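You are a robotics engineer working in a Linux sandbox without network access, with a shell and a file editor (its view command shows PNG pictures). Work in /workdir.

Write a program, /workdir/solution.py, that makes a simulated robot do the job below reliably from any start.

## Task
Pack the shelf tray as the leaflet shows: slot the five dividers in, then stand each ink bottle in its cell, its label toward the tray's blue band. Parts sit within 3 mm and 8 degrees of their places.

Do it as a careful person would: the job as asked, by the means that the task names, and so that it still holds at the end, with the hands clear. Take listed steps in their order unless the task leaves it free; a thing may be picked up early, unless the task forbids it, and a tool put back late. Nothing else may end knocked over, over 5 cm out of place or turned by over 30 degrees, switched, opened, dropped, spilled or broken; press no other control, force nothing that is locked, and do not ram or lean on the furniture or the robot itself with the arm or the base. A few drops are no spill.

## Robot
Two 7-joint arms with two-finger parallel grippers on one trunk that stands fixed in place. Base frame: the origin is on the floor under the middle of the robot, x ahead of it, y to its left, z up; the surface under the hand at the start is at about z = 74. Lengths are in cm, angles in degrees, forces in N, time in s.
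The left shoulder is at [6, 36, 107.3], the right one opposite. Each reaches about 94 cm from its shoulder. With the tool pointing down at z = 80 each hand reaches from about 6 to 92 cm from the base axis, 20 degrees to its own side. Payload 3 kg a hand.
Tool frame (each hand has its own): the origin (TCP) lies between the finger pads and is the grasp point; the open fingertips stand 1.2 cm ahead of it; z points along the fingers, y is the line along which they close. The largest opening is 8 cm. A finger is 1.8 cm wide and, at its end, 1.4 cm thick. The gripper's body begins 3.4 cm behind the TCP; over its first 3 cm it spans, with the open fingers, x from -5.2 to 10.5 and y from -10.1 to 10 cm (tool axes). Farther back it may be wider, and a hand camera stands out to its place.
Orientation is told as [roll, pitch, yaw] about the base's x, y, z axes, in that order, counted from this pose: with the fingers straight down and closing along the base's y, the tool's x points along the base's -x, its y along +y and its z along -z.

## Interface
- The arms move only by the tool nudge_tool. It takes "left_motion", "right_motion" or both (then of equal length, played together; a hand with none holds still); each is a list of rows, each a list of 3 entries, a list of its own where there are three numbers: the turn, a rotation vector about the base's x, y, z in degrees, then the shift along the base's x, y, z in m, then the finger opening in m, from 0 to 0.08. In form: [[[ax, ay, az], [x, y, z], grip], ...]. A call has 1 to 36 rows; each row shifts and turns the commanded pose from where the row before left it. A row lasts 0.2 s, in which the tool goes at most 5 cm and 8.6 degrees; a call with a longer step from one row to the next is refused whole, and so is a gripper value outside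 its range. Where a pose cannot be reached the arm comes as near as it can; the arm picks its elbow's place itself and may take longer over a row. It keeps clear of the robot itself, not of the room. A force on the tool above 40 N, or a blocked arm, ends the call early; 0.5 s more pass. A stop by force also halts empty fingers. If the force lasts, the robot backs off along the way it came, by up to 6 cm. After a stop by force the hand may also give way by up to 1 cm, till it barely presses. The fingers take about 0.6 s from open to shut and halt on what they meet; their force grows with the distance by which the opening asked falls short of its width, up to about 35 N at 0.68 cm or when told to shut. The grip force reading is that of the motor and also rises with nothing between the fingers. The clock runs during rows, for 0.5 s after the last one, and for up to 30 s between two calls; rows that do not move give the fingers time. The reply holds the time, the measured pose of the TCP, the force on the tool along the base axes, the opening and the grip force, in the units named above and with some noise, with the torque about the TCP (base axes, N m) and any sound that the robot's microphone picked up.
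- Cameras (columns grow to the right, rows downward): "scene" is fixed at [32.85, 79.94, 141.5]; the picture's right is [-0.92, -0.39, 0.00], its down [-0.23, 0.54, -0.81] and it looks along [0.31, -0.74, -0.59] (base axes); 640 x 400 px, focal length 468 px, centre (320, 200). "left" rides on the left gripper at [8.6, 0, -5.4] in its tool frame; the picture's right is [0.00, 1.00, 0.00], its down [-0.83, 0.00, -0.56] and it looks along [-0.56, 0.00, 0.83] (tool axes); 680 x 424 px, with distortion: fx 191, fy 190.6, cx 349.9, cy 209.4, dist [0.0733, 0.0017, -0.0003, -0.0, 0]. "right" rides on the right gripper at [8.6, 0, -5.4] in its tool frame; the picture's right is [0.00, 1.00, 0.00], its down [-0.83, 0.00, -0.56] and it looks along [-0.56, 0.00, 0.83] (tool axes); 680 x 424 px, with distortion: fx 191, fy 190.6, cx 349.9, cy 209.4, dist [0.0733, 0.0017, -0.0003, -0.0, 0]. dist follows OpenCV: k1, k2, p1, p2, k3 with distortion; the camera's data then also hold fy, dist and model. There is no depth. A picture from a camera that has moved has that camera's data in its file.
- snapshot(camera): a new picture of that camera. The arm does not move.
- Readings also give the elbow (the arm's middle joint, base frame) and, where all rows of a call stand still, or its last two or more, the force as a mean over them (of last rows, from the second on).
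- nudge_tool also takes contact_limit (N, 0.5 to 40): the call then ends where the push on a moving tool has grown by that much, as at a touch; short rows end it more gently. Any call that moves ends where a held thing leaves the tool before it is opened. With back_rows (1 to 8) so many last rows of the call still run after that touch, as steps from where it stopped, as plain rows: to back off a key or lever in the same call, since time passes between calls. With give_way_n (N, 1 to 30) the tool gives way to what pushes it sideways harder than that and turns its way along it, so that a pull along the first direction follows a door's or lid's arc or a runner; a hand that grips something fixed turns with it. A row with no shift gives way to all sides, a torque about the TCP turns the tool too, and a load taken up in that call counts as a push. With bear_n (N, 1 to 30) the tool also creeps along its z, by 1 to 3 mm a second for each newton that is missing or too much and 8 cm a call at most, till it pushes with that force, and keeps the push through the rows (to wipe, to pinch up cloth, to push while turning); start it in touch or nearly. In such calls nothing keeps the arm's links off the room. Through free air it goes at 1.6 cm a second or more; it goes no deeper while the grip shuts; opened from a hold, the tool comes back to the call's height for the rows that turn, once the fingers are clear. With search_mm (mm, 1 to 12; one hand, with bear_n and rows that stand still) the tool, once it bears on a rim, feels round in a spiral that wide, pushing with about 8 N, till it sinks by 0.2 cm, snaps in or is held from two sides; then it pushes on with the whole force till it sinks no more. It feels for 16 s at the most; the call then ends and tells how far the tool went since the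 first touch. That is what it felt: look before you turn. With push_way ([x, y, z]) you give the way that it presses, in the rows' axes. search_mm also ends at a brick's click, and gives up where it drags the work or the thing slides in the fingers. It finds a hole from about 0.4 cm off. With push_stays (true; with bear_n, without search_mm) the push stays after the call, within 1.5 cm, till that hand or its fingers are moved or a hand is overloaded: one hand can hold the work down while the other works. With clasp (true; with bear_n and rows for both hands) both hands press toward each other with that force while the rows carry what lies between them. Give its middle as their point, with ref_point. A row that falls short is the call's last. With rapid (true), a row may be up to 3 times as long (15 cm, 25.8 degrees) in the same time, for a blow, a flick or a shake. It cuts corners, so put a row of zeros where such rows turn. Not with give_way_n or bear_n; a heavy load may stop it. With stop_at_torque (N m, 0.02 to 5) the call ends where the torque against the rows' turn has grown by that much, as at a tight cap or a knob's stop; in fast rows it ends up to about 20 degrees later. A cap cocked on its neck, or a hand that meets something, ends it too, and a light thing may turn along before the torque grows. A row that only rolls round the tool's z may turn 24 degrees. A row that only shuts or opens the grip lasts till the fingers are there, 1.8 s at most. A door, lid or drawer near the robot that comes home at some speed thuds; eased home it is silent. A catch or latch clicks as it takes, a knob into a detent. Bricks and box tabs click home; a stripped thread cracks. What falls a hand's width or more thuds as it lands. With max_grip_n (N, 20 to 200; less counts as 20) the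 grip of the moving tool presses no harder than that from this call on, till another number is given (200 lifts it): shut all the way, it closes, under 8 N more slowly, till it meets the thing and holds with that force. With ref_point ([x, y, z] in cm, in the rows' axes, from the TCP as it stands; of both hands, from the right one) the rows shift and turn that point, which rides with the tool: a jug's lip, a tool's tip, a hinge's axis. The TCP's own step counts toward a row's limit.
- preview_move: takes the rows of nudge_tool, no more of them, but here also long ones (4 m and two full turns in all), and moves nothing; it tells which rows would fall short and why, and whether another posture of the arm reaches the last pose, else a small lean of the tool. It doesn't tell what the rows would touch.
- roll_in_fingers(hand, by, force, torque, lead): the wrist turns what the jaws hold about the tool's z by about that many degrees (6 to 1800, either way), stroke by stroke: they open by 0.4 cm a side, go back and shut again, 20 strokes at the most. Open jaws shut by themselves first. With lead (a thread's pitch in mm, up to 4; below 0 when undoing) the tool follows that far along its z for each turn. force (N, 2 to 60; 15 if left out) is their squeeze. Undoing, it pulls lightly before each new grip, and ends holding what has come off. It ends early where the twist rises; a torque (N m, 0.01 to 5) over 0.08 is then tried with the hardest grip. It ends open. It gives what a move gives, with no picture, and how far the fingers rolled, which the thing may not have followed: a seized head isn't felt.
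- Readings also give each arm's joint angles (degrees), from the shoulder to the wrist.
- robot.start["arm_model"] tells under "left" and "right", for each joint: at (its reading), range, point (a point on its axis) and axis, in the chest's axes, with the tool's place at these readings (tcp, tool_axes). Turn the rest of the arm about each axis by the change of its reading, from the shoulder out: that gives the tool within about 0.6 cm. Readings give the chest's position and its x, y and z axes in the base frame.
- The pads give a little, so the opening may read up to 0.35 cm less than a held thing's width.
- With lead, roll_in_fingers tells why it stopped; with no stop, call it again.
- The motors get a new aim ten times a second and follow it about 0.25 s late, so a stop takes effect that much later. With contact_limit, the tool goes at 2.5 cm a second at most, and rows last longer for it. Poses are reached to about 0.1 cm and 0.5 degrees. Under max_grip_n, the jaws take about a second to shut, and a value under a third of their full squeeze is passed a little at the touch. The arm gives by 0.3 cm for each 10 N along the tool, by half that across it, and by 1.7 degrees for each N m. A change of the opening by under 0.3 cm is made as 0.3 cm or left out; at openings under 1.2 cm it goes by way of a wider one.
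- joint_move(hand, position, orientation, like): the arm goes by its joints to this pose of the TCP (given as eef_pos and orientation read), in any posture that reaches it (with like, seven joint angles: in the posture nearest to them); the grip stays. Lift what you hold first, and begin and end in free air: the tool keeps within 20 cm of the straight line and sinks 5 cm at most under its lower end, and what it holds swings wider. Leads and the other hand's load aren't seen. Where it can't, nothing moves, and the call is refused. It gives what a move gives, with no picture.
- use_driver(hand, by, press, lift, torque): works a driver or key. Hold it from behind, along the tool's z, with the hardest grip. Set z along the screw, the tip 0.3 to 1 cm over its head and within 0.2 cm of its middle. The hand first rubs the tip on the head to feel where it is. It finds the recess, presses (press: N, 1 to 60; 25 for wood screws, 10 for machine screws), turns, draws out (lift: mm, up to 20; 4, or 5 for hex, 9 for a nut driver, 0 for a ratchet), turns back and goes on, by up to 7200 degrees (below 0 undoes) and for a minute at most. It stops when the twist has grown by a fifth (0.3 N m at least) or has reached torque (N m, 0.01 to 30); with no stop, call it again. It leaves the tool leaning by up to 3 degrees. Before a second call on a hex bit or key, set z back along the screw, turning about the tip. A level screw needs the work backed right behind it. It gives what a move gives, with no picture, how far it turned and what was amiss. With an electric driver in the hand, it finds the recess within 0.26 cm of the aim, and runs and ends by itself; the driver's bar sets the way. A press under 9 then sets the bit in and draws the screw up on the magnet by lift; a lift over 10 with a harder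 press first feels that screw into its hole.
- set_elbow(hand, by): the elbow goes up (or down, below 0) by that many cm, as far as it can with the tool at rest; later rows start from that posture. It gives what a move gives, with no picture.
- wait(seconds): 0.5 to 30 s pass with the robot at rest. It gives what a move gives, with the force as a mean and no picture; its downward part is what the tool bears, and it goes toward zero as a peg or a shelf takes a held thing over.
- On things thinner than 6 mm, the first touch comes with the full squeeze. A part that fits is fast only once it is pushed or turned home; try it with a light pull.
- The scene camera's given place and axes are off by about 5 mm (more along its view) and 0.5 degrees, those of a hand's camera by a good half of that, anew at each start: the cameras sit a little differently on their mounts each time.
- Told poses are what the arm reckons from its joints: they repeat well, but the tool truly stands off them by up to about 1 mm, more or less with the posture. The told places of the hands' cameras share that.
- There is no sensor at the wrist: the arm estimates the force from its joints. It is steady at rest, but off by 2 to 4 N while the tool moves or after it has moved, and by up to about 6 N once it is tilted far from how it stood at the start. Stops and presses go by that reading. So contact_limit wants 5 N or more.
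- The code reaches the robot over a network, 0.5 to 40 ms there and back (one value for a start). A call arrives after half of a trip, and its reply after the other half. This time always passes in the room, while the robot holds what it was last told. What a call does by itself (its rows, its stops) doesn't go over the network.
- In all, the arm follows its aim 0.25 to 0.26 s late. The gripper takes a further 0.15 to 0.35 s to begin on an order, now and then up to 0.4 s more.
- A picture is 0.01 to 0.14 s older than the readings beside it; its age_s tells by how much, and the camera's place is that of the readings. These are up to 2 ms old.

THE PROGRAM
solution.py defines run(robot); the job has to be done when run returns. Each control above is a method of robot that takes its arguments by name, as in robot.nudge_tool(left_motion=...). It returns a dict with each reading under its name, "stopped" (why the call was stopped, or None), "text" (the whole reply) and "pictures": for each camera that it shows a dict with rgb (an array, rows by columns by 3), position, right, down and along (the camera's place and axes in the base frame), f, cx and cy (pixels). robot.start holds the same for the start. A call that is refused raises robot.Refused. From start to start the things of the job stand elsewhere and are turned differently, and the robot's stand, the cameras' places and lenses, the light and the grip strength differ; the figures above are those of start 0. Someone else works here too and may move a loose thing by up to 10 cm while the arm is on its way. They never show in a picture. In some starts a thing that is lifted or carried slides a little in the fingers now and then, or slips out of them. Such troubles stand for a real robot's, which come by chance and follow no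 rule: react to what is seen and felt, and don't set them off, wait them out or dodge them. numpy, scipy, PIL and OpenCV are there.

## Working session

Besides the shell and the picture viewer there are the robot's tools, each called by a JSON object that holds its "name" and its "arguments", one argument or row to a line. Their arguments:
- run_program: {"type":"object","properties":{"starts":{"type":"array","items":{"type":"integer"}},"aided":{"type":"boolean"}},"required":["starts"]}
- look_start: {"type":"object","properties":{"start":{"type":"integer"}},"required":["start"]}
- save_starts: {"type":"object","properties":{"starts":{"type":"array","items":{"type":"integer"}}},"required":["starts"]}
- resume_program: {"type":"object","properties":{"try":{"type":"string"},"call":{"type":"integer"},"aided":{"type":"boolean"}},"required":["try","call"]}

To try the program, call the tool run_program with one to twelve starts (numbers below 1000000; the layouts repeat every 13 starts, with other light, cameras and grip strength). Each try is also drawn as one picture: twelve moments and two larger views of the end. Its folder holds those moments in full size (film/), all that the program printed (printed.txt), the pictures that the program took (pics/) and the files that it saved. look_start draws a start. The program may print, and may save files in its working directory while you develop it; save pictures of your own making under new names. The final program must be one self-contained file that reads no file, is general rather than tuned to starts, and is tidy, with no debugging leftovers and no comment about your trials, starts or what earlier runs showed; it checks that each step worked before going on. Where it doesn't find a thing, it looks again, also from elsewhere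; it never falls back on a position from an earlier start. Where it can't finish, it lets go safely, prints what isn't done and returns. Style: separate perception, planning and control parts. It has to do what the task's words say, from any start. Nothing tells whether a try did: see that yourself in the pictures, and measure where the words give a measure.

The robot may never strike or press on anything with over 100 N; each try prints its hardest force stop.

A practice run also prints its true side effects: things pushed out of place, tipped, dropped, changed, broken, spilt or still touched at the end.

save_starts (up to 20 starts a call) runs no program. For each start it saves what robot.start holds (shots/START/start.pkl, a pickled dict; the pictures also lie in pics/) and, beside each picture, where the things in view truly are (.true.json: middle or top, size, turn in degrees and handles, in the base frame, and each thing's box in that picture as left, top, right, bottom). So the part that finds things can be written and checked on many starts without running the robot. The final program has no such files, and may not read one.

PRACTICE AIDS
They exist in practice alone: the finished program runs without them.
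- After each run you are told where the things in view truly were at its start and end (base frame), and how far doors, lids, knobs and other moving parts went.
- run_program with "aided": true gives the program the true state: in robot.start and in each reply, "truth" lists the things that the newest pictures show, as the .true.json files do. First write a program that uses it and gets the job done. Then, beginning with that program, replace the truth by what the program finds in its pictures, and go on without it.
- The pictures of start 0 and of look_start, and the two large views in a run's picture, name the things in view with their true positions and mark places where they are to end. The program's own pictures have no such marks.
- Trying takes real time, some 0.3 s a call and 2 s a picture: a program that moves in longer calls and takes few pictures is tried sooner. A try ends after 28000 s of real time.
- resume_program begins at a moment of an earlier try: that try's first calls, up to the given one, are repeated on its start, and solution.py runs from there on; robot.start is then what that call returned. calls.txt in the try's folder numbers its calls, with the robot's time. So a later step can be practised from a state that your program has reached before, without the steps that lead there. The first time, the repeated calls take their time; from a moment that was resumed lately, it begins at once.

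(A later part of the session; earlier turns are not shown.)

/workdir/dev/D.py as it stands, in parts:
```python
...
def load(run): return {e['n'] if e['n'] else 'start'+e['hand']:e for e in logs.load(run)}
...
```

View /tmp/m200.png

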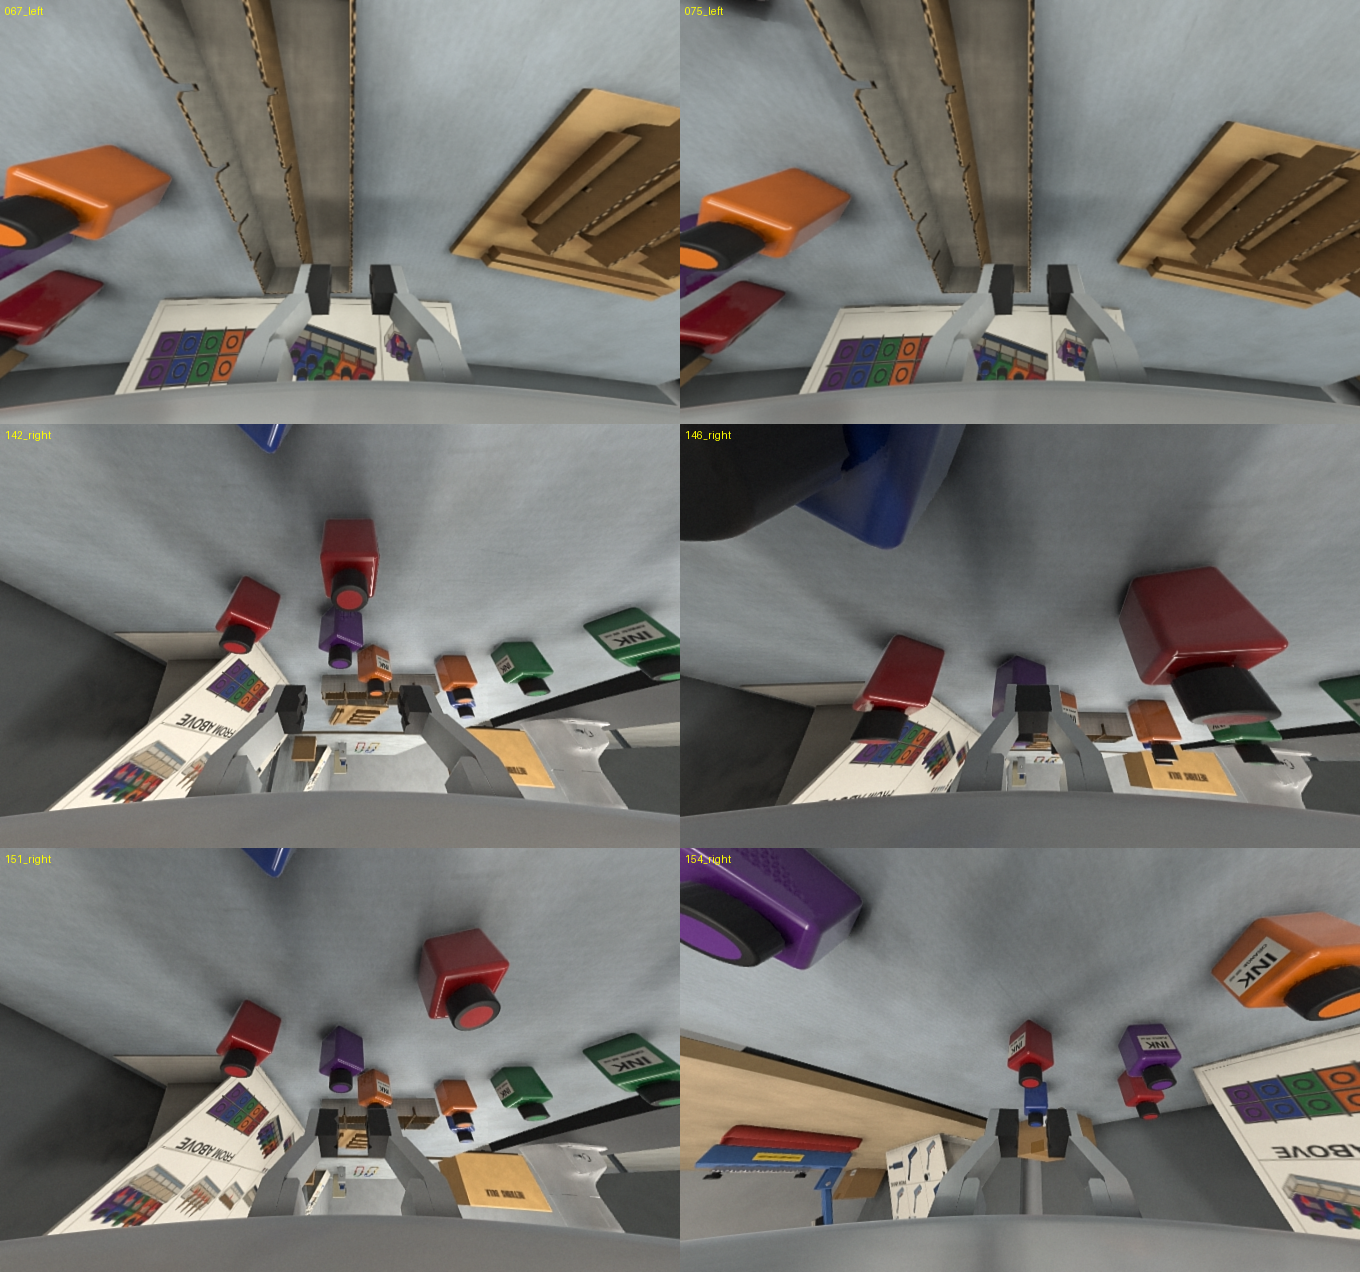

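{"name": "run_program", "arguments": {
  "starts": [207,208,209,210,211,212,213,214,215,216,217,219]
}}

```text
start 207: the program ran to its end; ended at 521 s after 275 calls; force stops 0; side effects: none; picture: runs/035_start207/film.png
truly, at the start (base frame, cm): shelf tray middle [48.0, 3.2, 76.0], turned 122.0 degrees; long divider middle [63.1, 32.1, 76.6], turned -100.0 degrees; short divider middle [55.1, 41.1, 76.6], turned -10.0 degrees; short divider middle [54.1, 35.7, 76.6], turned -10.0 degrees; short divider middle [53.1, 30.3, 76.6], turned -10.0 degrees; short divider middle [52.1, 24.9, 76.6], turned -10.0 degrees; red ink bottle middle [75.5, -20.0, 77.9], turned 59.0 degrees; red ink bottle middle [53.3, -18.7, 77.9], turned -180.0 degrees; orange ink bottle middle [72.6, -7.8, 77.9], turned 108.0 degrees; orange ink bottle middle [84.3, -29.1, 77.9], turned 98.0 degrees; green ink bottle middle [72.9, 0.1, 77.9], turned 77.0 degrees; green ink bottle middle [61.6, -31.7, 77.9], turned -91.0 degrees; blue ink bottle middle [68.9, 8.0, 77.9], turned -76.0 degrees; blue ink bottle middle [64.0, -20.1, 77.9], turned 173.0 degrees; purple ink bottle middle [91.3, -19.3, 77.9], turned -165.0 degrees; purple ink bottle middle [66.1, -39.4, 77.9], turned 104.0 degrees
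truly, at the end (base frame, cm): shelf tray middle [47.9, 3.2, 76.0], turned 122.0 degrees; long divider middle [48.0, 3.2, 76.2], turned -58.0 degrees; short divider middle [52.0, -3.2, 76.2], turned -148.0 degrees; short divider middle [49.3, 1.1, 76.2], turned -148.0 degrees; short divider middle [46.6, 5.3, 76.2], turned -148.0 degrees; short divider middle [43.9, 9.5, 76.2], turned -148.0 degrees; red ink bottle middle [55.4, -4.0, 78.3], turned 122.0 degrees; red ink bottle middle [51.2, -6.7, 78.3], turned 122.0 degrees; orange ink bottle middle [48.5, -2.4, 78.3], turned 122.0 degrees; orange ink bottle middle [52.8, 0.4, 78.3], turned 122.0 degrees; green ink bottle middle [46.0, 1.8, 78.3], turned 121.0 degrees; green ink bottle middle [50.2, 4.5, 78.3], turned 122.0 degrees; blue ink bottle middle [47.5, 8.7, 78.3], turned 123.0 degrees; blue ink bottle middle [43.2, 6.1, 78.3], turned 122.0 degrees; purple ink bottle middle [44.8, 13.0, 78.3], turned 122.0 degrees; purple ink bottle middle [40.6, 10.3, 78.3], turned 122.0 degrees
Setback: the fingers did not get the blue bottle.
The tray is packed.

start 208: the program ran to its end; ended at 484 s after 268 calls; force stops 0; side effects: none; picture: runs/035_start208/film.png
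truly, at the start (base frame, cm): shelf tray middle [59.3, 4.2, 76.0], turned -83.0 degrees; long divider middle [78.9, 36.9, 76.6], turned -72.0 degrees; short divider middle [67.6, 41.2, 76.6], turned 18.0 degrees; short divider middle [69.2, 35.9, 76.6], turned 18.0 degrees; short divider middle [70.9, 30.7, 76.6], turned 18.0 degrees; short divider middle [72.6, 25.5, 76.6], turned 18.0 degrees; red ink bottle middle [75.2, -21.5, 77.9], turned -103.0 degrees; red ink bottle middle [62.4, -16.3, 77.9], turned -10.0 degrees; orange ink bottle middle [75.8, 9.6, 77.9], turned 108.0 degrees; orange ink bottle middle [60.9, -24.7, 77.9], turned -79.0 degrees; green ink bottle middle [73.2, -13.3, 77.9], turned -37.0 degrees; green ink bottle middle [57.0, -38.9, 77.9], turned -81.0 degrees; blue ink bottle middle [83.8, -25.7, 77.9], turned -29.0 degrees; blue ink bottle middle [40.6, -25.6, 77.9], turned 84.0 degrees; purple ink bottle middle [70.5, -29.4, 77.9], turned -99.0 degrees; purple ink bottle middle [43.2, -0.4, 77.9], turned -149.0 degrees
truly, at the end (base frame, cm): shelf tray middle [59.4, 4.5, 76.0], turned -83.0 degrees; long divider middle [59.4, 4.6, 76.2], turned -83.0 degrees; short divider middle [58.6, 12.0, 76.2], turned 7.0 degrees; short divider middle [59.1, 7.0, 76.2], turned 7.0 degrees; short divider middle [59.7, 2.1, 76.2], turned 7.0 degrees; short divider middle [60.3, -2.9, 76.2], turned 7.0 degrees; red ink bottle middle [60.8, 14.7, 78.3], turned -84.0 degrees; red ink bottle middle [55.8, 14.2, 78.3], turned -84.0 degrees; orange ink bottle middle [56.4, 9.3, 78.3], turned -83.0 degrees; orange ink bottle middle [61.3, 9.9, 78.3], turned -83.0 degrees; green ink bottle middle [56.8, 4.3, 78.3], turned -84.0 degrees; green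 ink bottle middle [61.9, 4.8, 78.3], turned -84.0 degrees; blue ink bottle middle [62.4, -0.2, 78.3], turned -82.0 degrees; blue ink bottle middle [57.6, -0.8, 78.3], turned -83.0 degrees; purple ink bottle middle [63.0, -5.1, 78.3], turned -83.0 degrees; purple ink bottle middle [58.1, -5.7, 78.3], turned -83.0 degrees
The tray is packed.

start 209: the program ran to its end; ended at 582 s after 325 calls; force stops 0; side effects: none; picture: runs/035_start209/film.png
truly, at the start (base frame, cm): shelf tray middle [68.1, 4.5, 76.0], turned -171.0 degrees; long divider middle [72.6, 26.7, 76.6], turned -113.0 degrees; short divider middle [66.8, 37.3, 76.6], turned -23.0 degrees; short divider middle [64.7, 32.2, 76.6], turned -23.0 degrees; short divider middle [62.5, 27.2, 76.6], turned -23.0 degrees; short divider middle [60.4, 22.1, 76.6], turned -23.0 degrees; red ink bottle middle [82.0, -21.1, 77.9], turned 5.0 degrees; red ink bottle middle [69.2, -38.8, 77.9], turned 120.0 degrees; orange ink bottle middle [55.7, -23.2, 77.9], turned -92.0 degrees; orange ink bottle middle [67.5, -18.4, 77.9], turned -103.0 degrees; green ink bottle middle [40.9, -18.1, 77.9], turned 19.0 degrees; green ink bottle middle [50.1, -51.3, 77.9], turned 56.0 degrees; blue ink bottle middle [54.1, -13.4, 77.9], turned -177.0 degrees; blue ink bottle middle [78.1, -10.0, 77.9], turned 154.0 degrees; purple ink bottle middle [58.2, -49.6, 77.9], turned 95.0 degrees; purple ink bottle middle [93.4, -32.4, 77.9], turned -62.0 degrees
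truly, at the end (base frame, cm): shelf tray middle [67.9, 4.5, 76.0], turned -171.0 degrees; long divider middle [67.9, 4.5, 76.2], turned 8.0 degrees; short divider middle [75.3, 5.7, 76.2], turned -81.0 degrees; short divider middle [70.4, 5.0, 76.2], turned -81.0 degrees; short divider middle [65.4, 4.2, 76.2], turned -81.0 degrees; short divider middle [60.5, 3.4, 76.2], turned -82.0 degrees; red ink bottle middle [77.4, 8.4, 78.3], turned -170.0 degrees; red ink bottle middle [78.3, 3.6, 78.3], turned -171.0 degrees; orange ink bottle middle [72.6, 7.8, 78.3], turned -171.0 degrees; orange ink bottle middle [73.3, 2.9, 78.3], turned -171.0 degrees; green ink bottle middle [67.6, 7.0, 78.3], turned -169.0 degrees; green ink bottle middle [68.5, 2.2, 78.3], turned -172.0 degrees; blue ink bottle middle [63.4, 1.5, 78.3], turned -170.0 degrees; blue ink bottle middle [62.6, 6.2, 78.3], turned -172.0 degrees; purple ink bottle middle [58.5, 0.6, 78.3], turned -171.0 degrees; purple ink bottle middle [57.8, 5.6, 78.3], turned -171.0 degrees
Setback: the purple bottle slipped out of the fingers.
The tray is packed.

start 210: the program ran to its end; ended at 499 s after 272 calls; force stops 0; side effects: none; picture: runs/035_start210/film.png
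truly, at the start (base frame, cm): shelf tray middle [52.9, 9.7, 76.0], turned -9.0 degrees; long divider middle [67.4, 39.0, 76.6], turned -61.0 degrees; short divider middle [55.5, 41.0, 76.6], turned 29.0 degrees; short divider middle [58.2, 36.2, 76.6], turned 29.0 degrees; short divider middle [60.8, 31.4, 76.6], turned 29.0 degrees; short divider middle [63.5, 26.6, 76.6], turned 29.0 degrees; red ink bottle middle [50.3, -17.2, 77.9], turned -163.0 degrees; red ink bottle middle [90.8, -31.2, 77.9], turned 56.0 degrees; orange ink bottle middle [82.6, -10.9, 77.9], turned -41.0 degrees; orange ink bottle middle [67.5, -27.0, 77.9], turned 52.0 degrees; green ink bottle middle [74.5, 2.4, 77.9], turned -162.0 degrees; green ink bottle middle [82.9, -22.1, 77.9], turned -30.0 degrees; blue ink bottle middle [68.0, -5.5, 77.9], turned -64.0 degrees; blue ink bottle middle [41.4, -34.7, 77.9], turned 84.0 degrees; purple ink bottle middle [46.1, -8.0, 77.9], turned -2.0 degrees; purple ink bottle middle [73.6, -17.5, 77.9], turned -105.0 degrees
truly, at the end (base frame, cm): shelf tray middle [52.6, 9.6, 76.0], turned -9.0 degrees; long divider middle [52.6, 9.5, 76.2], turned -9.0 degrees; short divider middle [45.2, 10.7, 76.2], turned -99.0 degrees; short divider middle [50.1, 9.9, 76.2], turned -99.0 degrees; short divider middle [55.0, 9.1, 76.2], turned -99.0 degrees; short divider middle [60.0, 8.4, 76.2], turned -99.0 degrees; red ink bottle middle [43.0, 13.5, 78.3], turned -8.0 degrees; red ink bottle middle [42.3, 8.6, 78.3], turned -9.0 degrees; orange ink bottle middle [47.4, 7.9, 78.3], turned -9.0 degrees; orange ink bottle middle [48.0, 12.7, 78.3], turned -10.0 degrees; green ink bottle middle [53.1, 12.0, 78.3], turned -8.0 degrees; green ink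 bottle middle [52.3, 7.1, 78.3], turned -9.0 degrees; blue ink bottle middle [57.9, 11.3, 78.3], turned -9.0 degrees; blue ink bottle middle [57.2, 6.3, 78.3], turned -10.0 degrees; purple ink bottle middle [62.2, 5.5, 78.3], turned -9.0 degrees; purple ink bottle middle [62.9, 10.5, 78.3], turned -9.0 degrees
The tray is packed.

start 211: the program ran to its end; ended at 877 s after 512 calls; force stops 0; side effects: none; picture: runs/035_start211/film.png
truly, at the start (base frame, cm): shelf tray middle [75.8, 4.7, 76.0], turned -89.0 degrees; long divider middle [77.7, 37.3, 76.6], turned -117.0 degrees; short divider middle [72.6, 48.3, 76.6], turned -27.0 degrees; short divider middle [70.1, 43.4, 76.6], turned -27.0 degrees; short divider middle [67.6, 38.5, 76.6], turned -27.0 degrees; short divider middle [65.1, 33.6, 76.6], turned -27.0 degrees; red ink bottle middle [68.9, -36.8, 77.9], turned -27.0 degrees; red ink bottle middle [51.3, -7.6, 77.9], turned 131.0 degrees; orange ink bottle middle [87.4, 8.9, 77.9], turned -84.0 degrees; orange ink bottle middle [62.6, -13.8, 77.9], turned 27.0 degrees; green ink bottle middle [89.2, -15.0, 77.9], turned 61.0 degrees; green ink bottle middle [69.6, -28.7, 77.9], turned 56.0 degrees; blue ink bottle middle [55.7, -23.1, 77.9], turned 173.0 degrees; blue ink bottle middle [84.5, -37.7, 77.9], turned 62.0 degrees; purple ink bottle middle [60.3, 3.6, 77.9], turned 65.0 degrees; purple ink bottle middle [81.6, -25.4, 77.9], turned 65.0 degrees
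truly, at the end (base frame, cm): shelf tray middle [75.9, 4.8, 76.0], turned -88.0 degrees; long divider middle [75.9, 4.8, 76.2], turned -88.0 degrees; short divider middle [75.6, 12.3, 76.2], turned 2.0 degrees; short divider middle [75.8, 7.3, 76.2], turned 2.0 degrees; short divider middle [76.0, 2.3, 76.2], turned 2.0 degrees; short divider middle [76.1, -2.7, 76.2], turned 2.0 degrees; red ink bottle middle [58.0, 18.0, 77.9], turned -90.0 degrees; red ink bottle middle [57.9, -5.9, 77.9], turned -136.0 degrees; orange ink bottle middle [92.9, 3.1, 77.9], turned -95.0 degrees; orange ink bottle middle [73.2, 9.7, 78.3], turned -88.0 degrees; green ink bottle middle [73.4, 4.9, 78.3], turned -88.0 degrees; green ink bottle middle [78.3, 5.0, 78.3], turned -89.0 degrees; blue ink bottle middle [78.5, -0.1, 78.3], turned -86.0 degrees; blue ink bottle middle [73.6, -0.2, 78.3], turned -88.0 degrees; purple ink bottle middle [78.7, -5.0, 78.3], turned -87.0 degrees; purple ink bottle middle [73.8, -5.2, 78.3], turned -87.0 degrees
Setback: the red bottle slipped out of the fingers.
Setback: the fingers did not get the orange bottle.
Not done: the red bottle at [-10.0, 2.5] in the tray; the orange bottle at [-5.0, 2.5] in the tray; the red bottle at [-10.0, -2.5] in the tray

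start 212: the program ran to its end; ended at 516 s after 285 calls; force stops 0; side effects: none; picture: runs/035_start212/film.png
truly, at the start (base frame, cm): shelf tray middle [55.5, 13.1, 76.0], turned 99.0 degrees; long divider middle [83.2, 49.0, 76.6], turned -61.0 degrees; short divider middle [71.3, 51.0, 76.6], turned 29.0 degrees; short divider middle [73.9, 46.2, 76.6], turned 29.0 degrees; short divider middle [76.6, 41.4, 76.6], turned 29.0 degrees; short divider middle [79.2, 36.6, 76.6], turned 29.0 degrees; red ink bottle middle [88.8, -14.5, 77.9], turned 160.0 degrees; red ink bottle middle [81.2, -5.7, 77.9], turned -3.0 degrees; orange ink bottle middle [73.7, 25.8, 77.9], turned 3.0 degrees; orange ink bottle middle [58.9, -15.2, 77.9], turned 97.0 degrees; green ink bottle middle [84.5, 20.7, 77.9], turned 145.0 degrees; green ink bottle middle [72.0, -19.7, 77.9], turned -171.0 degrees; blue ink bottle middle [77.1, 8.8, 77.9], turned -179.0 degrees; blue ink bottle middle [69.1, -30.8, 77.9], turned 63.0 degrees; purple ink bottle middle [81.3, -13.8, 77.9], turned 143.0 degrees; purple ink bottle middle [60.9, -7.1, 77.9], turned 72.0 degrees
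truly, at the end (base frame, cm): shelf tray middle [55.7, 13.2, 76.0], turned 99.0 degrees; long divider middle [55.7, 13.2, 76.2], turned -81.0 degrees; short divider middle [56.8, 5.8, 76.2], turned 9.0 degrees; short divider middle [56.1, 10.7, 76.2], turned 9.0 degrees; short divider middle [55.3, 15.7, 76.2], turned 9.0 degrees; short divider middle [54.6, 20.6, 76.2], turned 9.0 degrees; red ink bottle middle [59.6, 3.7, 78.3], turned 103.0 degrees; red ink bottle middle [54.8, 2.9, 78.3], turned 98.0 degrees; orange ink bottle middle [58.9, 8.7, 78.3], turned 98.0 degrees; orange ink bottle middle [54.0, 7.8, 78.3], turned 98.0 degrees; green ink bottle middle [53.2, 12.9, 78.3], turned 98.0 degrees; green ink bottle middle [58.1, 13.4, 78.3], turned 98.0 degrees; blue ink bottle middle [52.6, 17.8, 78.3], turned 99.0 degrees; blue ink bottle middle [57.6, 18.4, 78.3], turned 98.0 degrees; purple ink bottle middle [56.6, 23.4, 78.3], turned 100.0 degrees; purple ink bottle middle [51.8, 22.7, 78.3], turned 98.0 degrees
The tray is packed.

start 213: the program ran to its end; ended at 725 s after 373 calls; force stops 0; side effects: none; picture: runs/035_start213/film.png
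truly, at the start (base frame, cm): shelf tray middle [75.0, -0.2, 76.0], turned -176.0 degrees; long divider middle [84.2, 31.1, 76.6], turned -100.0 degrees; short divider middle [76.2, 40.2, 76.6], turned -10.0 degrees; short divider middle [75.2, 34.8, 76.6], turned -10.0 degrees; short divider middle [74.2, 29.4, 76.6], turned -10.0 degrees; short divider middle [73.3, 24.0, 76.6], turned -10.0 degrees; red ink bottle middle [80.2, -35.3, 77.9], turned -89.0 degrees; red ink bottle middle [91.5, -28.5, 77.9], turned 138.0 degrees; orange ink bottle middle [75.6, -14.6, 77.9], turned -39.0 degrees; orange ink bottle middle [60.5, -11.8, 77.9], turned -90.0 degrees; green ink bottle middle [52.7, -16.6, 77.9], turned 95.0 degrees; green ink bottle middle [45.1, -23.8, 77.9], turned 61.0 degrees; blue ink bottle middle [54.6, -0.7, 77.9], turned -143.0 degrees; blue ink bottle middle [84.3, -45.2, 77.9], turned 139.0 degrees; purple ink bottle middle [81.2, -24.9, 77.9], turned -126.0 degrees; purple ink bottle middle [51.0, -38.5, 77.9], turned -1.0 degrees
truly, at the end (base frame, cm): shelf tray middle [73.5, -0.1, 76.0], turned -176.0 degrees; long divider middle [73.6, -0.2, 76.2], turned 4.0 degrees; short divider middle [81.0, 0.3, 76.2], turned -86.0 degrees; short divider middle [76.1, 0.0, 76.2], turned -86.0 degrees; short divider middle [71.1, -0.3, 76.2], turned -86.0 degrees; short divider middle [66.1, -0.6, 76.2], turned -86.0 degrees; red ink bottle middle [83.7, -2.0, 78.3], turned -176.0 degrees; red ink bottle middle [83.4, 2.9, 78.3], turned -178.0 degrees; orange ink bottle middle [78.4, 2.6, 78.3], turned -176.0 degrees; orange ink bottle middle [78.7, -2.3, 78.3], turned -176.0 degrees; green ink bottle middle [73.5, 2.2, 78.3], turned -176.0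 degrees; green ink bottle middle [73.9, -2.6, 78.3], turned -177.0 degrees; blue ink bottle middle [68.7, -3.0, 78.3], turned -176.0 degrees; blue ink bottle middle [68.5, 2.0, 78.3], turned -176.0 degrees; purple ink bottle middle [63.7, -3.3, 78.3], turned -176.0 degrees; purple ink bottle middle [63.6, 1.7, 78.3], turned -176.0 degrees
Setback: the short divider has slid too far in the fingers.
Setback: the short divider has slid too far in the fingers.
The tray is packed.

start 214: the program ran to its end; ended at 517 s after 275 calls; force stops 0; side effects: none; picture: runs/035_start214/film.png
truly, at the start (base frame, cm): shelf tray middle [50.0, 10.0, 76.0], turned -17.0 degrees; long divider middle [73.0, 33.1, 76.6], turned -115.0 degrees; short divider middle [67.6, 43.9, 76.6], turned -25.0 degrees; short divider middle [65.3, 38.9, 76.6], turned -25.0 degrees; short divider middle [62.9, 34.0, 76.6], turned -25.0 degrees; short divider middle [60.5, 29.0, 76.6], turned -25.0 degrees; red ink bottle middle [85.3, -28.3, 77.9], turned 148.0 degrees; red ink bottle middle [75.3, -34.2, 77.9], turned -36.0 degrees; orange ink bottle middle [81.7, 7.6, 77.9], turned -124.0 degrees; orange ink bottle middle [66.3, -3.7, 77.9], turned 108.0 degrees; green ink bottle middle [72.5, -11.5, 77.9], turned -97.0 degrees; green ink bottle middle [63.0, -27.1, 77.9], turned -25.0 degrees; blue ink bottle middle [57.5, -14.1, 77.9], turned 103.0 degrees; blue ink bottle middle [81.0, -10.5, 77.9], turned -47.0 degrees; purple ink bottle middle [71.2, 12.1, 77.9], turned 108.0 degrees; purple ink bottle middle [54.5, -3.4, 77.9], turned 134.0 degrees
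truly, at the end (base frame, cm): shelf tray middle [49.6, 9.6, 76.0], turned -17.0 degrees; long divider middle [49.6, 9.5, 76.2], turned -17.0 degrees; short divider middle [42.5, 11.8, 76.2], turned -107.0 degrees; short divider middle [47.2, 10.3, 76.2], turned -107.0 degrees; short divider middle [52.1, 8.8, 76.2], turned -107.0 degrees; short divider middle [56.8, 7.3, 76.2], turned -107.0 degrees; red ink bottle middle [39.4, 10.2, 78.3], turned -17.0 degrees; red ink bottle middle [40.9, 14.9, 78.3], turned -17.0 degrees; orange ink bottle middle [44.0, 8.5, 78.3], turned -17.0 degrees; orange ink bottle middle [45.7, 13.4, 78.3], turned -18.0 degrees; green ink bottle middle [50.5, 12.0, 78.3], turned -19.0 degrees; green ink bottle middle [49.0, 7.2, 78.3], turned -18.0 degrees; blue ink bottle middle [55.1, 10.5, 78.3], turned -17.0 degrees; blue ink bottle middle [53.6, 5.6, 78.3], turned -17.0 degrees; purple ink bottle middle [58.4, 4.3, 78.3], turned -18.0 degrees; purple ink bottle middle [60.0, 8.9, 78.3], turned -17.0 degrees
The tray is packed.

start 215: the program ran to its end; ended at 489 s after 260 calls; force stops 0; side effects: none; picture: runs/035_start215/film.png
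truly, at the start (base frame, cm): shelf tray middle [60.8, 5.1, 76.0], turned -85.0 degrees; long divider middle [63.7, 42.7, 76.6], turned -59.0 degrees; short divider middle [51.7, 44.2, 76.6], turned 31.0 degrees; short divider middle [54.6, 39.5, 76.6], turned 31.0 degrees; short divider middle [57.4, 34.8, 76.6], turned 31.0 degrees; short divider middle [60.3, 30.1, 76.6], turned 31.0 degrees; red ink bottle middle [73.8, -15.8, 77.9], turned 15.0 degrees; red ink bottle middle [79.9, 4.6, 77.9], turned -111.0 degrees; orange ink bottle middle [49.3, 5.3, 77.9], turned -156.0 degrees; orange ink bottle middle [45.7, -7.0, 77.9], turned 161.0 degrees; green ink bottle middle [61.0, -14.3, 77.9], turned 164.0 degrees; green ink bottle middle [62.0, -21.5, 77.9], turned -70.0 degrees; blue ink bottle middle [80.4, -24.2, 77.9], turned 93.0 degrees; blue ink bottle middle [47.8, -41.7, 77.9], turned -59.0 degrees; purple ink bottle middle [80.9, -40.2, 77.9], turned -32.0 degrees; purple ink bottle middle [72.7, -24.1, 77.9], turned 55.0 degrees
truly, at the end (base frame, cm): shelf tray middle [60.6, 5.1, 76.0], turned -85.0 degrees; long divider middle [60.6, 5.1, 76.2], turned -85.0 degrees; short divider middle [59.9, 12.6, 76.2], turned 6.0 degrees; short divider middle [60.4, 7.6, 76.2], turned 5.0 degrees; short divider middle [60.9, 2.6, 76.2], turned -174.0 degrees; short divider middle [61.3, -2.4, 76.2], turned 5.0 degrees; red ink bottle middle [62.1, 15.3, 78.3], turned -85.0 degrees; red ink bottle middle [57.2, 14.7, 78.3], turned -86.0 degrees; orange ink bottle middle [62.6, 10.3, 78.3], turned -85.0 degrees; orange ink bottle middle [57.6, 9.9, 78.3], turned -85.0 degrees; green ink bottle middle [58.0, 4.8, 78.3], turned -85.0 degrees; green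 ink bottle middle [63.2, 5.3, 78.3], turned -85.0 degrees; blue ink bottle middle [58.6, -0.1, 78.3], turned -85.0 degrees; blue ink bottle middle [63.5, 0.3, 78.3], turned -84.0 degrees; purple ink bottle middle [64.0, -4.6, 78.3], turned -85.0 degrees; purple ink bottle middle [59.0, -5.0, 78.3], turned -85.0 degrees
The tray is packed.

start 216: the program ran to its end; ended at 490 s after 264 calls; force stops 0; side effects: none; picture: runs/035_start216/film.png
truly, at the start (base frame, cm): shelf tray middle [60.3, 7.2, 76.0], turned -154.0 degrees; long divider middle [78.0, 39.7, 76.6], turned -114.0 degrees; short divider middle [72.4, 50.5, 76.6], turned -24.0 degrees; short divider middle [70.1, 45.4, 76.6], turned -24.0 degrees; short divider middle [67.9, 40.4, 76.6], turned -24.0 degrees; short divider middle [65.6, 35.4, 76.6], turned -24.0 degrees; red ink bottle middle [74.2, 22.4, 77.9], turned -19.0 degrees; red ink bottle middle [71.7, -19.0, 77.9], turned 146.0 degrees; orange ink bottle middle [80.4, 5.3, 77.9], turned -170.0 degrees; orange ink bottle middle [77.3, -8.1, 77.9], turned 123.0 degrees; green ink bottle middle [86.5, -11.2, 77.9], turned -48.0 degrees; green ink bottle middle [89.8, -18.8, 77.9], turned -104.0 degrees; blue ink bottle middle [72.0, -27.3, 77.9], turned 137.0 degrees; blue ink bottle middle [76.0, -36.2, 77.9], turned -129.0 degrees; purple ink bottle middle [48.2, -8.1, 77.9], turned 15.0 degrees; purple ink bottle middle [66.2, -36.3, 77.9], turned -99.0 degrees
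truly, at the end (base frame, cm): shelf tray middle [60.6, 7.4, 76.0], turned -155.0 degrees; long divider middle [60.6, 7.4, 76.2], turned -155.0 degrees; short divider middle [67.4, 10.6, 76.2], turned -65.0 degrees; short divider middle [62.9, 8.5, 76.2], turned -65.0 degrees; short divider middle [58.3, 6.4, 76.2], turned -66.0 degrees; short divider middle [53.8, 4.3, 76.2], turned -65.0 degrees; red ink bottle middle [70.7, 9.5, 78.3], turned -155.0 degrees; red ink bottle middle [68.6, 13.9, 78.3], turned -152.0 degrees; orange ink bottle middle [66.3, 7.4, 78.3], turned -154.0 degrees; orange ink bottle middle [64.2, 11.8, 78.3], turned -155.0 degrees; green ink bottle middle [61.7, 5.2, 78.3], turned -157.0 degrees; green ink bottle middle [59.6, 9.7, 78.3], turned -155.0 degrees; blue ink bottle middle [55.0, 7.6, 78.3], turned -154.0 degrees; blue ink bottle middle [57.1, 3.1, 78.3], turned -155.0 degrees; purple ink bottle middle [50.5, 5.6, 78.3], turned -155.0 degrees; purple ink bottle middle [52.6, 1.0, 78.3], turned -154.0 degrees
The tray is packed.

start 217: the program ran to its end; ended at 507 s after 279 calls; force stops 0; side effects: none; picture: runs/035_start217/film.png
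truly, at the start (base frame, cm): shelf tray middle [57.1, 5.7, 76.0], turned 175.0 degrees; long divider middle [70.5, 30.8, 76.6], turned -103.0 degrees; short divider middle [63.0, 40.2, 76.6], turned -13.0 degrees; short divider middle [61.7, 34.9, 76.6], turned -13.0 degrees; short divider middle [60.4, 29.5, 76.6], turned -13.0 degrees; short divider middle [59.2, 24.2, 76.6], turned -13.0 degrees; red ink bottle middle [45.7, -16.7, 77.9], turned 144.0 degrees; red ink bottle middle [60.9, -25.7, 77.9], turned 71.0 degrees; orange ink bottle middle [55.7, -12.4, 77.9], turned 81.0 degrees; orange ink bottle middle [78.1, -2.2, 77.9], turned -108.0 degrees; green ink bottle middle [68.2, -36.2, 77.9], turned 151.0 degrees; green ink bottle middle [79.1, -26.2, 77.9], turned 77.0 degrees; blue ink bottle middle [80.5, -18.5, 77.9], turned 138.0 degrees; blue ink bottle middle [90.2, -27.0, 77.9], turned 25.0 degrees; purple ink bottle middle [93.5, -38.7, 77.9], turned 41.0 degrees; purple ink bottle middle [78.7, -35.3, 77.9], turned -103.0 degrees
truly, at the end (base frame, cm): shelf tray middle [56.8, 5.1, 76.0], turned 176.0 degrees; long divider middle [56.9, 5.1, 76.2], turned -4.0 degrees; short divider middle [64.3, 4.6, 76.2], turned -94.0 degrees; short divider middle [59.4, 4.9, 76.2], turned -94.0 degrees; short divider middle [54.4, 5.3, 76.2], turned -94.0 degrees; short divider middle [49.4, 5.7, 76.2], turned -94.0 degrees; red ink bottle middle [66.7, 1.9, 78.3], turned 176.0 degrees; red ink bottle middle [67.1, 6.8, 78.3], turned 176.0 degrees; orange ink bottle middle [61.6, 2.3, 78.3], turned 177.0 degrees; orange ink bottle middle [62.0, 7.2, 78.3], turned 176.0 degrees; green ink bottle middle [57.2, 7.5, 78.3], turned 175.0 degrees;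 green ink bottle middle [56.7, 2.7, 78.3], turned 175.0 degrees; blue ink bottle middle [51.8, 3.0, 78.3], turned 176.0 degrees; blue ink bottle middle [52.2, 7.9, 78.3], turned 175.0 degrees; purple ink bottle middle [47.2, 8.5, 78.3], turned 176.0 degrees; purple ink bottle middle [46.7, 3.3, 78.3], turned 176.0 degrees
The tray is packed.

start 219: the program ran to its end; ended at 724 s after 378 calls; force stops 0; side effects: none; picture: runs/035_start219/film.png
truly, at the start (base frame, cm): shelf tray middle [65.0, 8.8, 76.0], turned 3.0 degrees; long divider middle [76.3, 32.4, 76.6], turned -114.0 degrees; short divider middle [70.8, 43.2, 76.6], turned -24.0 degrees; short divider middle [68.5, 38.2, 76.6], turned -24.0 degrees; short divider middle [66.2, 33.2, 76.6], turned -24.0 degrees; short divider middle [63.9, 28.2, 76.6], turned -24.0 degrees; red ink bottle middle [72.2, -22.3, 77.9], turned -81.0 degrees; red ink bottle middle [49.6, -13.3, 77.9], turned -57.0 degrees; orange ink bottle middle [45.3, 5.0, 77.9], turned 155.0 degrees; orange ink bottle middle [73.1, -11.5, 77.9], turned 110.0 degrees; green ink bottle middle [84.1, 12.5, 77.9], turned -133.0 degrees; green ink bottle middle [67.1, -37.0, 77.9], turned -3.0 degrees; blue ink bottle middle [85.2, -23.6, 77.9], turned 107.0 degrees; blue ink bottle middle [61.2, -5.1, 77.9], turned -140.0 degrees; purple ink bottle middle [82.7, -7.9, 77.9], turned 138.0 degrees; purple ink bottle middle [50.2, -30.5, 77.9], turned 121.0 degrees
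truly, at the end (base frame, cm): shelf tray middle [65.4, 9.0, 76.0], turned 3.0 degrees; long divider middle [65.4, 9.0, 76.2], turned 3.0 degrees; short divider middle [57.9, 8.6, 76.2], turned -87.0 degrees; short divider middle [62.9, 8.9, 76.2], turned -87.0 degrees; short divider middle [67.9, 9.1, 76.2], turned -87.0 degrees; short divider middle [72.9, 9.3, 76.2], turned -88.0 degrees; red ink bottle middle [55.7, 6.0, 78.3], turned 2.0 degrees; red ink bottle middle [55.3, 11.0, 78.3], turned 4.0 degrees; orange ink bottle middle [60.3, 11.3, 78.3], turned 3.0 degrees; orange ink bottle middle [60.7, 6.3, 78.3], turned 3.0 degrees; green ink bottle middle [65.6, 6.4, 78.3], turned 3.0 degrees; green ink bottle middle [65.3, 11.5, 78.3], turned 3.0 degrees; blue ink bottle middle [70.6, 6.6, 78.3], turned 3.0 degrees; blue ink bottle middle [70.2, 11.7, 78.3], turned 2.0 degrees; purple ink bottle middle [75.5, 7.0, 78.3], turned 3.0 degrees; purple ink bottle middle [75.3, 11.9, 78.3], turned 2.0 degrees
Setback: the orange bottle did not go in.
Setback: the orange bottle is not where it was.
Setback: the purple bottle slipped out of the fingers.
The tray is packed.
```

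View /workdir/runs/035_start211/film.png

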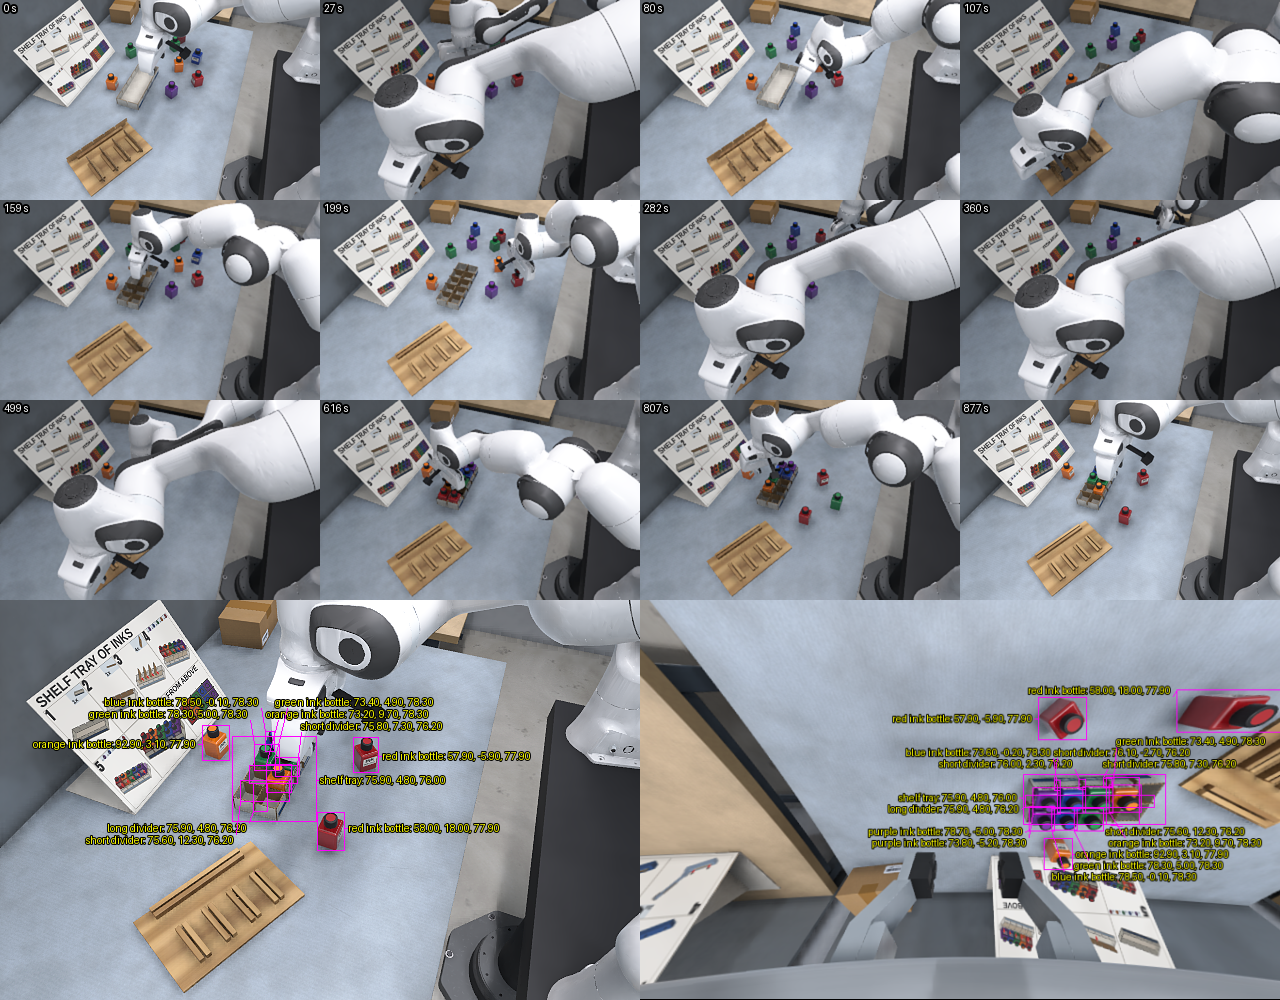

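```bash
cd /workdir && cat runs/035_start211/printed.txt && python - <<'E'
import json,glob,os
for f in sorted(glob.glob('runs/035_start211/pics/*.json')):
    if 'true' in f: continue
    j=json.load(open(f)); 
    if 'position' in j: print(os.path.basename(f)[:5], [round(x) for x in j['position']], end=' | ')
E
echo; awk '{printf "%s:%s:%s ", $1,int($2),substr($4,1,2)} NR%20==0{print ""}' runs/035_start211/calls.txt
```

```text
Setback: the red bottle slipped out of the fingers.
Setback: the fingers did not get the orange bottle.
Not done: the red bottle at [-10.0, 2.5] in the tray; the orange bottle at [-5.0, 2.5] in the tray; the red bottle at [-10.0, -2.5] in the tray
000_l [53, 16, 108] | 000_r [49, -26, 105] | 000_s [39, 74, 156] | 003_l [40, 18, 105] | 006_l [69, 14, 103] | 008_l [61, 36, 102] | 012_r [37, -28, 105] | 014_r [63, -52, 103] | 017_r [67, -18, 103] | 019_r [51, 8, 103] | 022_r [69, 10, 94] | 024_r [66, -2, 94] | 027_r [77, -5, 94] | 031_l [78, 13, 94] | 034_l [68, 8, 94] | 036_l [71, -3, 94] | 039_l [63, 33, 95] | 042_l [79, 46, 92] | 045_l [54, 5, 90] | 047_l [84, 49, 92] | 052_l [84, 49, 84] | 055_l [75, 18, 89] | 061_l [79, 18, 91] | 063_l [74, 16, 95] | 066_l [63, 53, 92] | 070_l [63, 53, 84] | 073_l [65, 12, 89] | 079_l [65, 15, 91] | 081_l [60, 48, 92] | 086_l [60, 48, 84] | 088_l [65, 7, 89] | 094_l [65, 10, 91] | 097_l [58, 43, 92] | 101_l [58, 43, 84] | 104_l [65, 2, 89] | 109_l [65, 5, 91] | 112_l [55, 38, 92] | 116_l [55, 38, 84] | 119_l [65, -3, 89] | 124_l [65, 0, 91] | 127_l [65, 5, 95] | 129_l [58, -2, 95] | 134_l [58, -2, 87] | 136_l [69, 15, 92] | 142_l [69, 15, 95] | 144_l [55, -18, 95] | 149_l [55, -18, 87] | 151_l [78, 19, 92] | 157_l [78, 19, 95] | 160_r [78, -34, 92] | 165_r [78, -34, 84] | 167_r [68, 5, 90] | 169_r [68, 5, 91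] | 175_r [68, 5, 92] | 178_r [81, -18, 92] | 181_r [47, -19, 93] | 185_r [47, -19, 85] | 187_r [77, -9, 91] | 193_r [76, -9, 94] | 196_r [68, 0, 95] | 200_r [68, 0, 87] | 203_r [70, -5, 93] | 208_r [70, -5, 95] | 210_r [67, 1, 99] | 212_r [56, 5, 92] | 216_r [69, -47, 92] | 220_r [69, -47, 84] | 225_r [67, -30, 94] | 228_r [49, -35, 92] | 230_r [69, -38, 92] | 234_r [69, -38, 84] | 236_r [65, 9, 89] | 242_r [65, 10, 92] | 246_l [92, 10, 99] | 251_l [92, 9, 91] | 255_l [92, 9, 99] | 257_l [78, 16, 92] | 259_l [78, 19, 95] | 263_l [78, 19, 87] | 266_l [58, 17, 88] | 268_l [58, 17, 90] | 273_l [58, 17, 95] | 275_l [58, 17, 95] | 279_l [58, 17, 87] | 281_l [73, 19, 92] | 287_l [73, 18, 95] | 290_r [80, -18, 90] | 294_r [80, -18, 82] | 296_r [58, -20, 84] | 302_r [58, -20, 90] | 304_r [74, -26, 95] | 308_r [74, -26, 87] | 310_r [65, 4, 92] | 312_r [65, 5, 94] | 318_r [65, 4, 95] | 320_r [92, -42, 95] | 324_r [92, -42, 87] | 327_r [65, 0, 93] | 333_r [65, -1, 95] | 335_r [90, -29, 95] | 339_r [89, -29, 87] | 341_r [65, -6, 93] | 347_r [65, -6, 95] | 350_r [66, 1, 96] | 353_r [56, 5, 92] | 357_l [73, 18, 95] | 361_l [73, 18, 87] | 363_l [58, 17, 88] | 365_l [58, 17, 90] | 371_l [58, 17, 95] | 373_l [54, 16, 95] | 377_l [54, 16, 87] | 379_l [73, 17, 92] | 384_l [73, 17, 95] | 386_l [82, 18, 95] | 391_l [82, 18, 87] | 393_l [60, 16, 88] | 398_l [60, 17, 95] | 400_l [50, 6, 95] | 404_l [50, 5, 87] | 406_l [64, 10, 92] | 411_l [64, 10, 95] | 414_l [64, 4, 95] | 417_l [86, 8, 95] | 419_l [56, 5, 92] | 421_l [72, 11, 95] | 425_l [72, 11, 87] | 427_l [52, 14, 88] | 432_l [52, 14, 95] | 435_l [69, 15, 95] | 439_l [69, 15, 87] | 441_l [52, 0, 88] | 446_l [52, 0, 95] | 448_l [67, 16, 95] | 452_l [67, 16, 87] | 454_l [42, 26, 88] | 459_l [42, 26, 95] | 462_l [48, 29, 95] | 466_l [48, 29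, 87] | 468_l [78, 19, 92] | 473_l [78, 19, 95] | 475_l [58, 17, 95] | 479_l [58, 17, 87] | 481_l [78, 14, 92] | 487_l [78, 14, 95] | 489_l [73, 23, 95] | 493_l [73, 23, 87] | 495_l [58, 27, 88] | 500_l [58, 27, 95] | 502_l [67, 11, 95] | 506_l [67, 11, 87] | 508_l [42, 12, 88] | 513_l [42, 12, 95] | 516_l [71, 16, 94] | 520_l [71, 16, 86] | 522_l [37, -5, 87] | 527_l [37, -5, 93] | 529_l [44, -3, 95] | 533_l [44, -3, 87] | 535_l [73, 18, 92] | 540_l [73, 18, 95] | 542_l [48, 15, 95] | 547_l [48, 15, 87] | 549_l [73, 14, 92] | 554_l [73, 14, 95] | 556_l [73, 15, 98] | 559_l [56, 5, 92] | 
1:2:nu 2:4:nu 3:4:sn 4:6:nu 5:6:sn 6:9:nu 7:9:sn 8:11:nu 9:14:nu 10:14:sn 11:16:nu 12:16:sn 13:19:nu 14:19:sn 15:21:nu 16:21:sn 17:26:nu 18:26:sn 19:29:nu 20:29:sn 
21:33:nu 22:33:sn 23:40:nu 24:44:nu 25:44:sn 26:47:nu 27:47:sn 28:50:nu 29:50:sn 30:58:nu 31:58:sn 32:64:nu 33:64:sn 34:80:nu 35:80:sn 36:84:nu 37:84:sn 38:86:nu 39:88:nu 40:89:nu 
41:89:sn 42:93:nu 43:93:sn 44:95:nu 45:98:nu 46:99:nu 47:100:nu 48:100:sn 49:103:nu 50:103:sn 51:107:nu 52:107:sn 53:108:nu 54:110:nu 55:111:nu 56:111:sn 57:117:nu 58:117:sn 59:119:nu 60:122:nu 
61:123:nu 62:125:nu 63:125:sn 64:128:nu 65:128:sn 66:129:nu 67:131:nu 68:133:nu 69:133:sn 70:138:nu 71:138:sn 72:140:nu 73:143:nu 74:144:nu 75:146:nu 76:146:sn 77:148:nu 78:149:sn 79:150:nu 80:152:nu 
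81:153:nu 82:153:sn 83:158:nu 84:158:sn 85:160:nu 86:163:nu 87:164:nu 88:166:nu 89:166:sn 90:169:nu 91:169:sn 92:170:nu 93:172:nu 94:173:nu 95:173:sn 96:179:nu 97:179:sn 98:181:nu 99:184:nu 100:185:nu 
101:186:nu 102:186:sn 103:189:nu 104:189:sn 105:194:nu 106:194:sn 107:195:nu 108:197:nu 109:199:nu 110:199:sn 111:206:nu 112:206:sn 113:207:nu 114:210:nu 115:211:nu 116:213:nu 117:213:sn 118:216:nu 119:216:sn 120:218:nu 
121:220:nu 122:222:nu 123:222:sn 124:228:nu 125:228:sn 126:230:nu 127:233:nu 128:235:nu 129:236:nu 130:236:sn 131:242:nu 132:247:nu 133:247:sn 134:248:nu 135:250:nu 136:252:nu 137:252:sn 138:260:nu 139:260:sn 140:262:nu 
141:262:sn 142:264:nu 143:267:nu 144:268:nu 145:269:nu 146:269:sn 147:274:nu 148:275:se 149:275:sn 150:281:nu 151:281:sn 152:283:nu 153:285:nu 154:287:nu 155:287:sn 156:293:nu 157:293:sn 158:294:nu 159:298:nu 160:299:nu 
161:300:nu 162:300:sn 163:306:nu 164:307:se 165:307:sn 166:309:nu 167:310:nu 168:312:nu 169:312:sn 170:320:nu 171:320:sn 172:322:nu 173:325:nu 174:326:nu 175:328:nu 176:328:sn 177:332:nu 178:332:sn 179:335:nu 180:335:sn 
181:339:nu 182:340:se 183:340:sn 184:342:nu 185:344:nu 186:346:nu 187:346:sn 188:349:nu 189:350:nu 190:351:nu 191:353:wa 192:353:sn 193:359:nu 194:359:sn 195:363:nu 196:363:sn 197:365:nu 198:367:nu 199:368:nu 200:368:sn 
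201:375:nu 202:375:sn 203:377:nu 204:380:nu 205:381:nu 206:382:nu 207:382:sn 208:387:nu 209:388:se 210:396:nu 211:396:sn 212:398:nu 213:399:nu 214:401:nu 215:401:sn 216:402:nu 217:403:nu 218:405:wa 219:405:sn 220:411:nu 
221:411:sn 222:415:nu 223:415:sn 224:417:nu 225:419:nu 226:420:nu 227:420:sn 228:425:nu 229:425:sn 230:426:nu 231:426:sn 232:428:nu 233:430:nu 234:431:nu 235:433:nu 236:433:sn 237:435:nu 238:435:sn 239:436:nu 240:438:nu 
241:440:nu 242:440:sn 243:444:nu 244:444:sn 245:445:nu 246:448:nu 247:449:nu 248:451:nu 249:451:sn 250:457:nu 251:461:nu 252:461:sn 253:462:nu 254:464:nu 255:465:nu 256:465:sn 257:469:nu 258:469:sn 259:470:nu 260:472:nu 
261:473:nu 262:474:nu 263:474:sn 264:479:nu 265:479:sn 266:481:nu 267:483:nu 268:485:nu 269:485:sn 270:492:nu 271:492:sn 272:493:nu 273:493:sn 274:496:nu 275:499:nu 276:500:nu 277:502:nu 278:502:sn 279:507:nu 280:507:sn 
281:509:nu 282:511:nu 283:512:nu 284:512:sn 285:520:nu 286:521:nu 287:521:sn 288:522:nu 289:526:nu 290:527:nu 291:529:nu 292:529:sn 293:535:nu 294:535:sn 295:537:nu 296:539:nu 297:541:nu 298:541:sn 299:547:nu 300:547:sn 
301:549:nu 302:552:nu 303:553:nu 304:555:nu 305:555:sn 306:557:nu 307:558:se 308:558:sn 309:560:nu 310:561:se 311:561:sn 312:566:nu 313:567:se 314:570:nu 315:570:sn 316:572:nu 317:574:nu 318:575:nu 319:575:sn 320:579:nu 
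321:579:sn 322:580:nu 323:580:sn 324:582:nu 325:584:nu 326:585:nu 327:587:nu 328:587:sn 329:589:nu 330:589:sn 331:591:nu 332:593:nu 333:595:nu 334:595:sn 335:599:nu 336:599:sn 337:601:nu 338:604:nu 339:605:nu 340:607:nu 
341:607:sn 342:612:nu 343:612:sn 344:614:nu 345:616:nu 346:617:nu 347:617:sn 348:621:nu 349:621:sn 350:622:nu 351:624:nu 352:626:nu 353:627:nu 354:627:sn 355:632:nu 356:632:sn 357:633:nu 358:635:nu 359:637:nu 360:637:sn 
361:640:nu 362:640:sn 363:642:nu 364:645:nu 365:646:nu 366:648:nu 367:648:sn 368:649:nu 369:649:sn 370:655:nu 371:656:se 372:656:sn 373:662:nu 374:662:sn 375:668:nu 376:668:sn 377:670:nu 378:672:nu 379:673:nu 380:673:sn 
381:677:nu 382:677:sn 383:679:nu 384:681:nu 385:682:nu 386:683:nu 387:683:sn 388:687:nu 389:687:sn 390:689:nu 391:691:nu 392:693:nu 393:693:sn 394:698:nu 395:698:sn 396:699:nu 397:701:nu 398:702:nu 399:703:nu 400:703:sn 
401:707:nu 402:707:sn 403:709:nu 404:711:nu 405:712:nu 406:712:sn 407:717:nu 408:717:sn 409:718:nu 410:720:nu 411:721:nu 412:723:nu 413:723:sn 414:725:nu 415:725:sn 416:727:nu 417:729:nu 418:730:nu 419:730:sn 420:736:nu 
421:736:sn 422:738:nu 423:741:nu 424:742:nu 425:744:nu 426:744:sn 427:746:nu 428:746:sn 429:748:nu 430:750:nu 431:751:nu 432:751:sn 433:756:nu 434:756:sn 435:758:nu 436:761:nu 437:762:nu 438:764:nu 439:764:sn 440:766:nu 
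441:766:sn 442:768:nu 443:770:nu 444:772:nu 445:772:sn 446:775:nu 447:775:sn 448:776:nu 449:778:nu 450:779:nu 451:781:nu 452:781:sn 453:786:nu 454:786:sn 455:788:nu 456:790:nu 457:791:nu 458:791:sn 459:796:nu 460:796:sn 
461:797:nu 462:799:nu 463:800:nu 464:802:nu 465:802:sn 466:806:nu 467:806:sn 468:808:nu 469:810:nu 470:812:nu 471:812:sn 472:817:nu 473:817:sn 474:819:nu 475:820:nu 476:822:nu 477:823:nu 478:823:sn 479:826:nu 480:826:sn 
481:828:nu 482:830:nu 483:831:nu 484:831:sn 485:836:nu 486:836:sn 487:838:nu 488:841:nu 489:843:nu 490:844:nu 491:844:sn 492:847:nu 493:847:sn 494:849:nu 495:850:nu 496:852:nu 497:852:sn 498:856:nu 499:856:sn 500:858:nu 
501:861:nu 502:862:nu 503:863:nu 504:863:sn 505:866:nu 506:866:sn 507:870:nu 508:870:se 509:871:sn 510:874:nu 511:874:se 512:877:nu 
```

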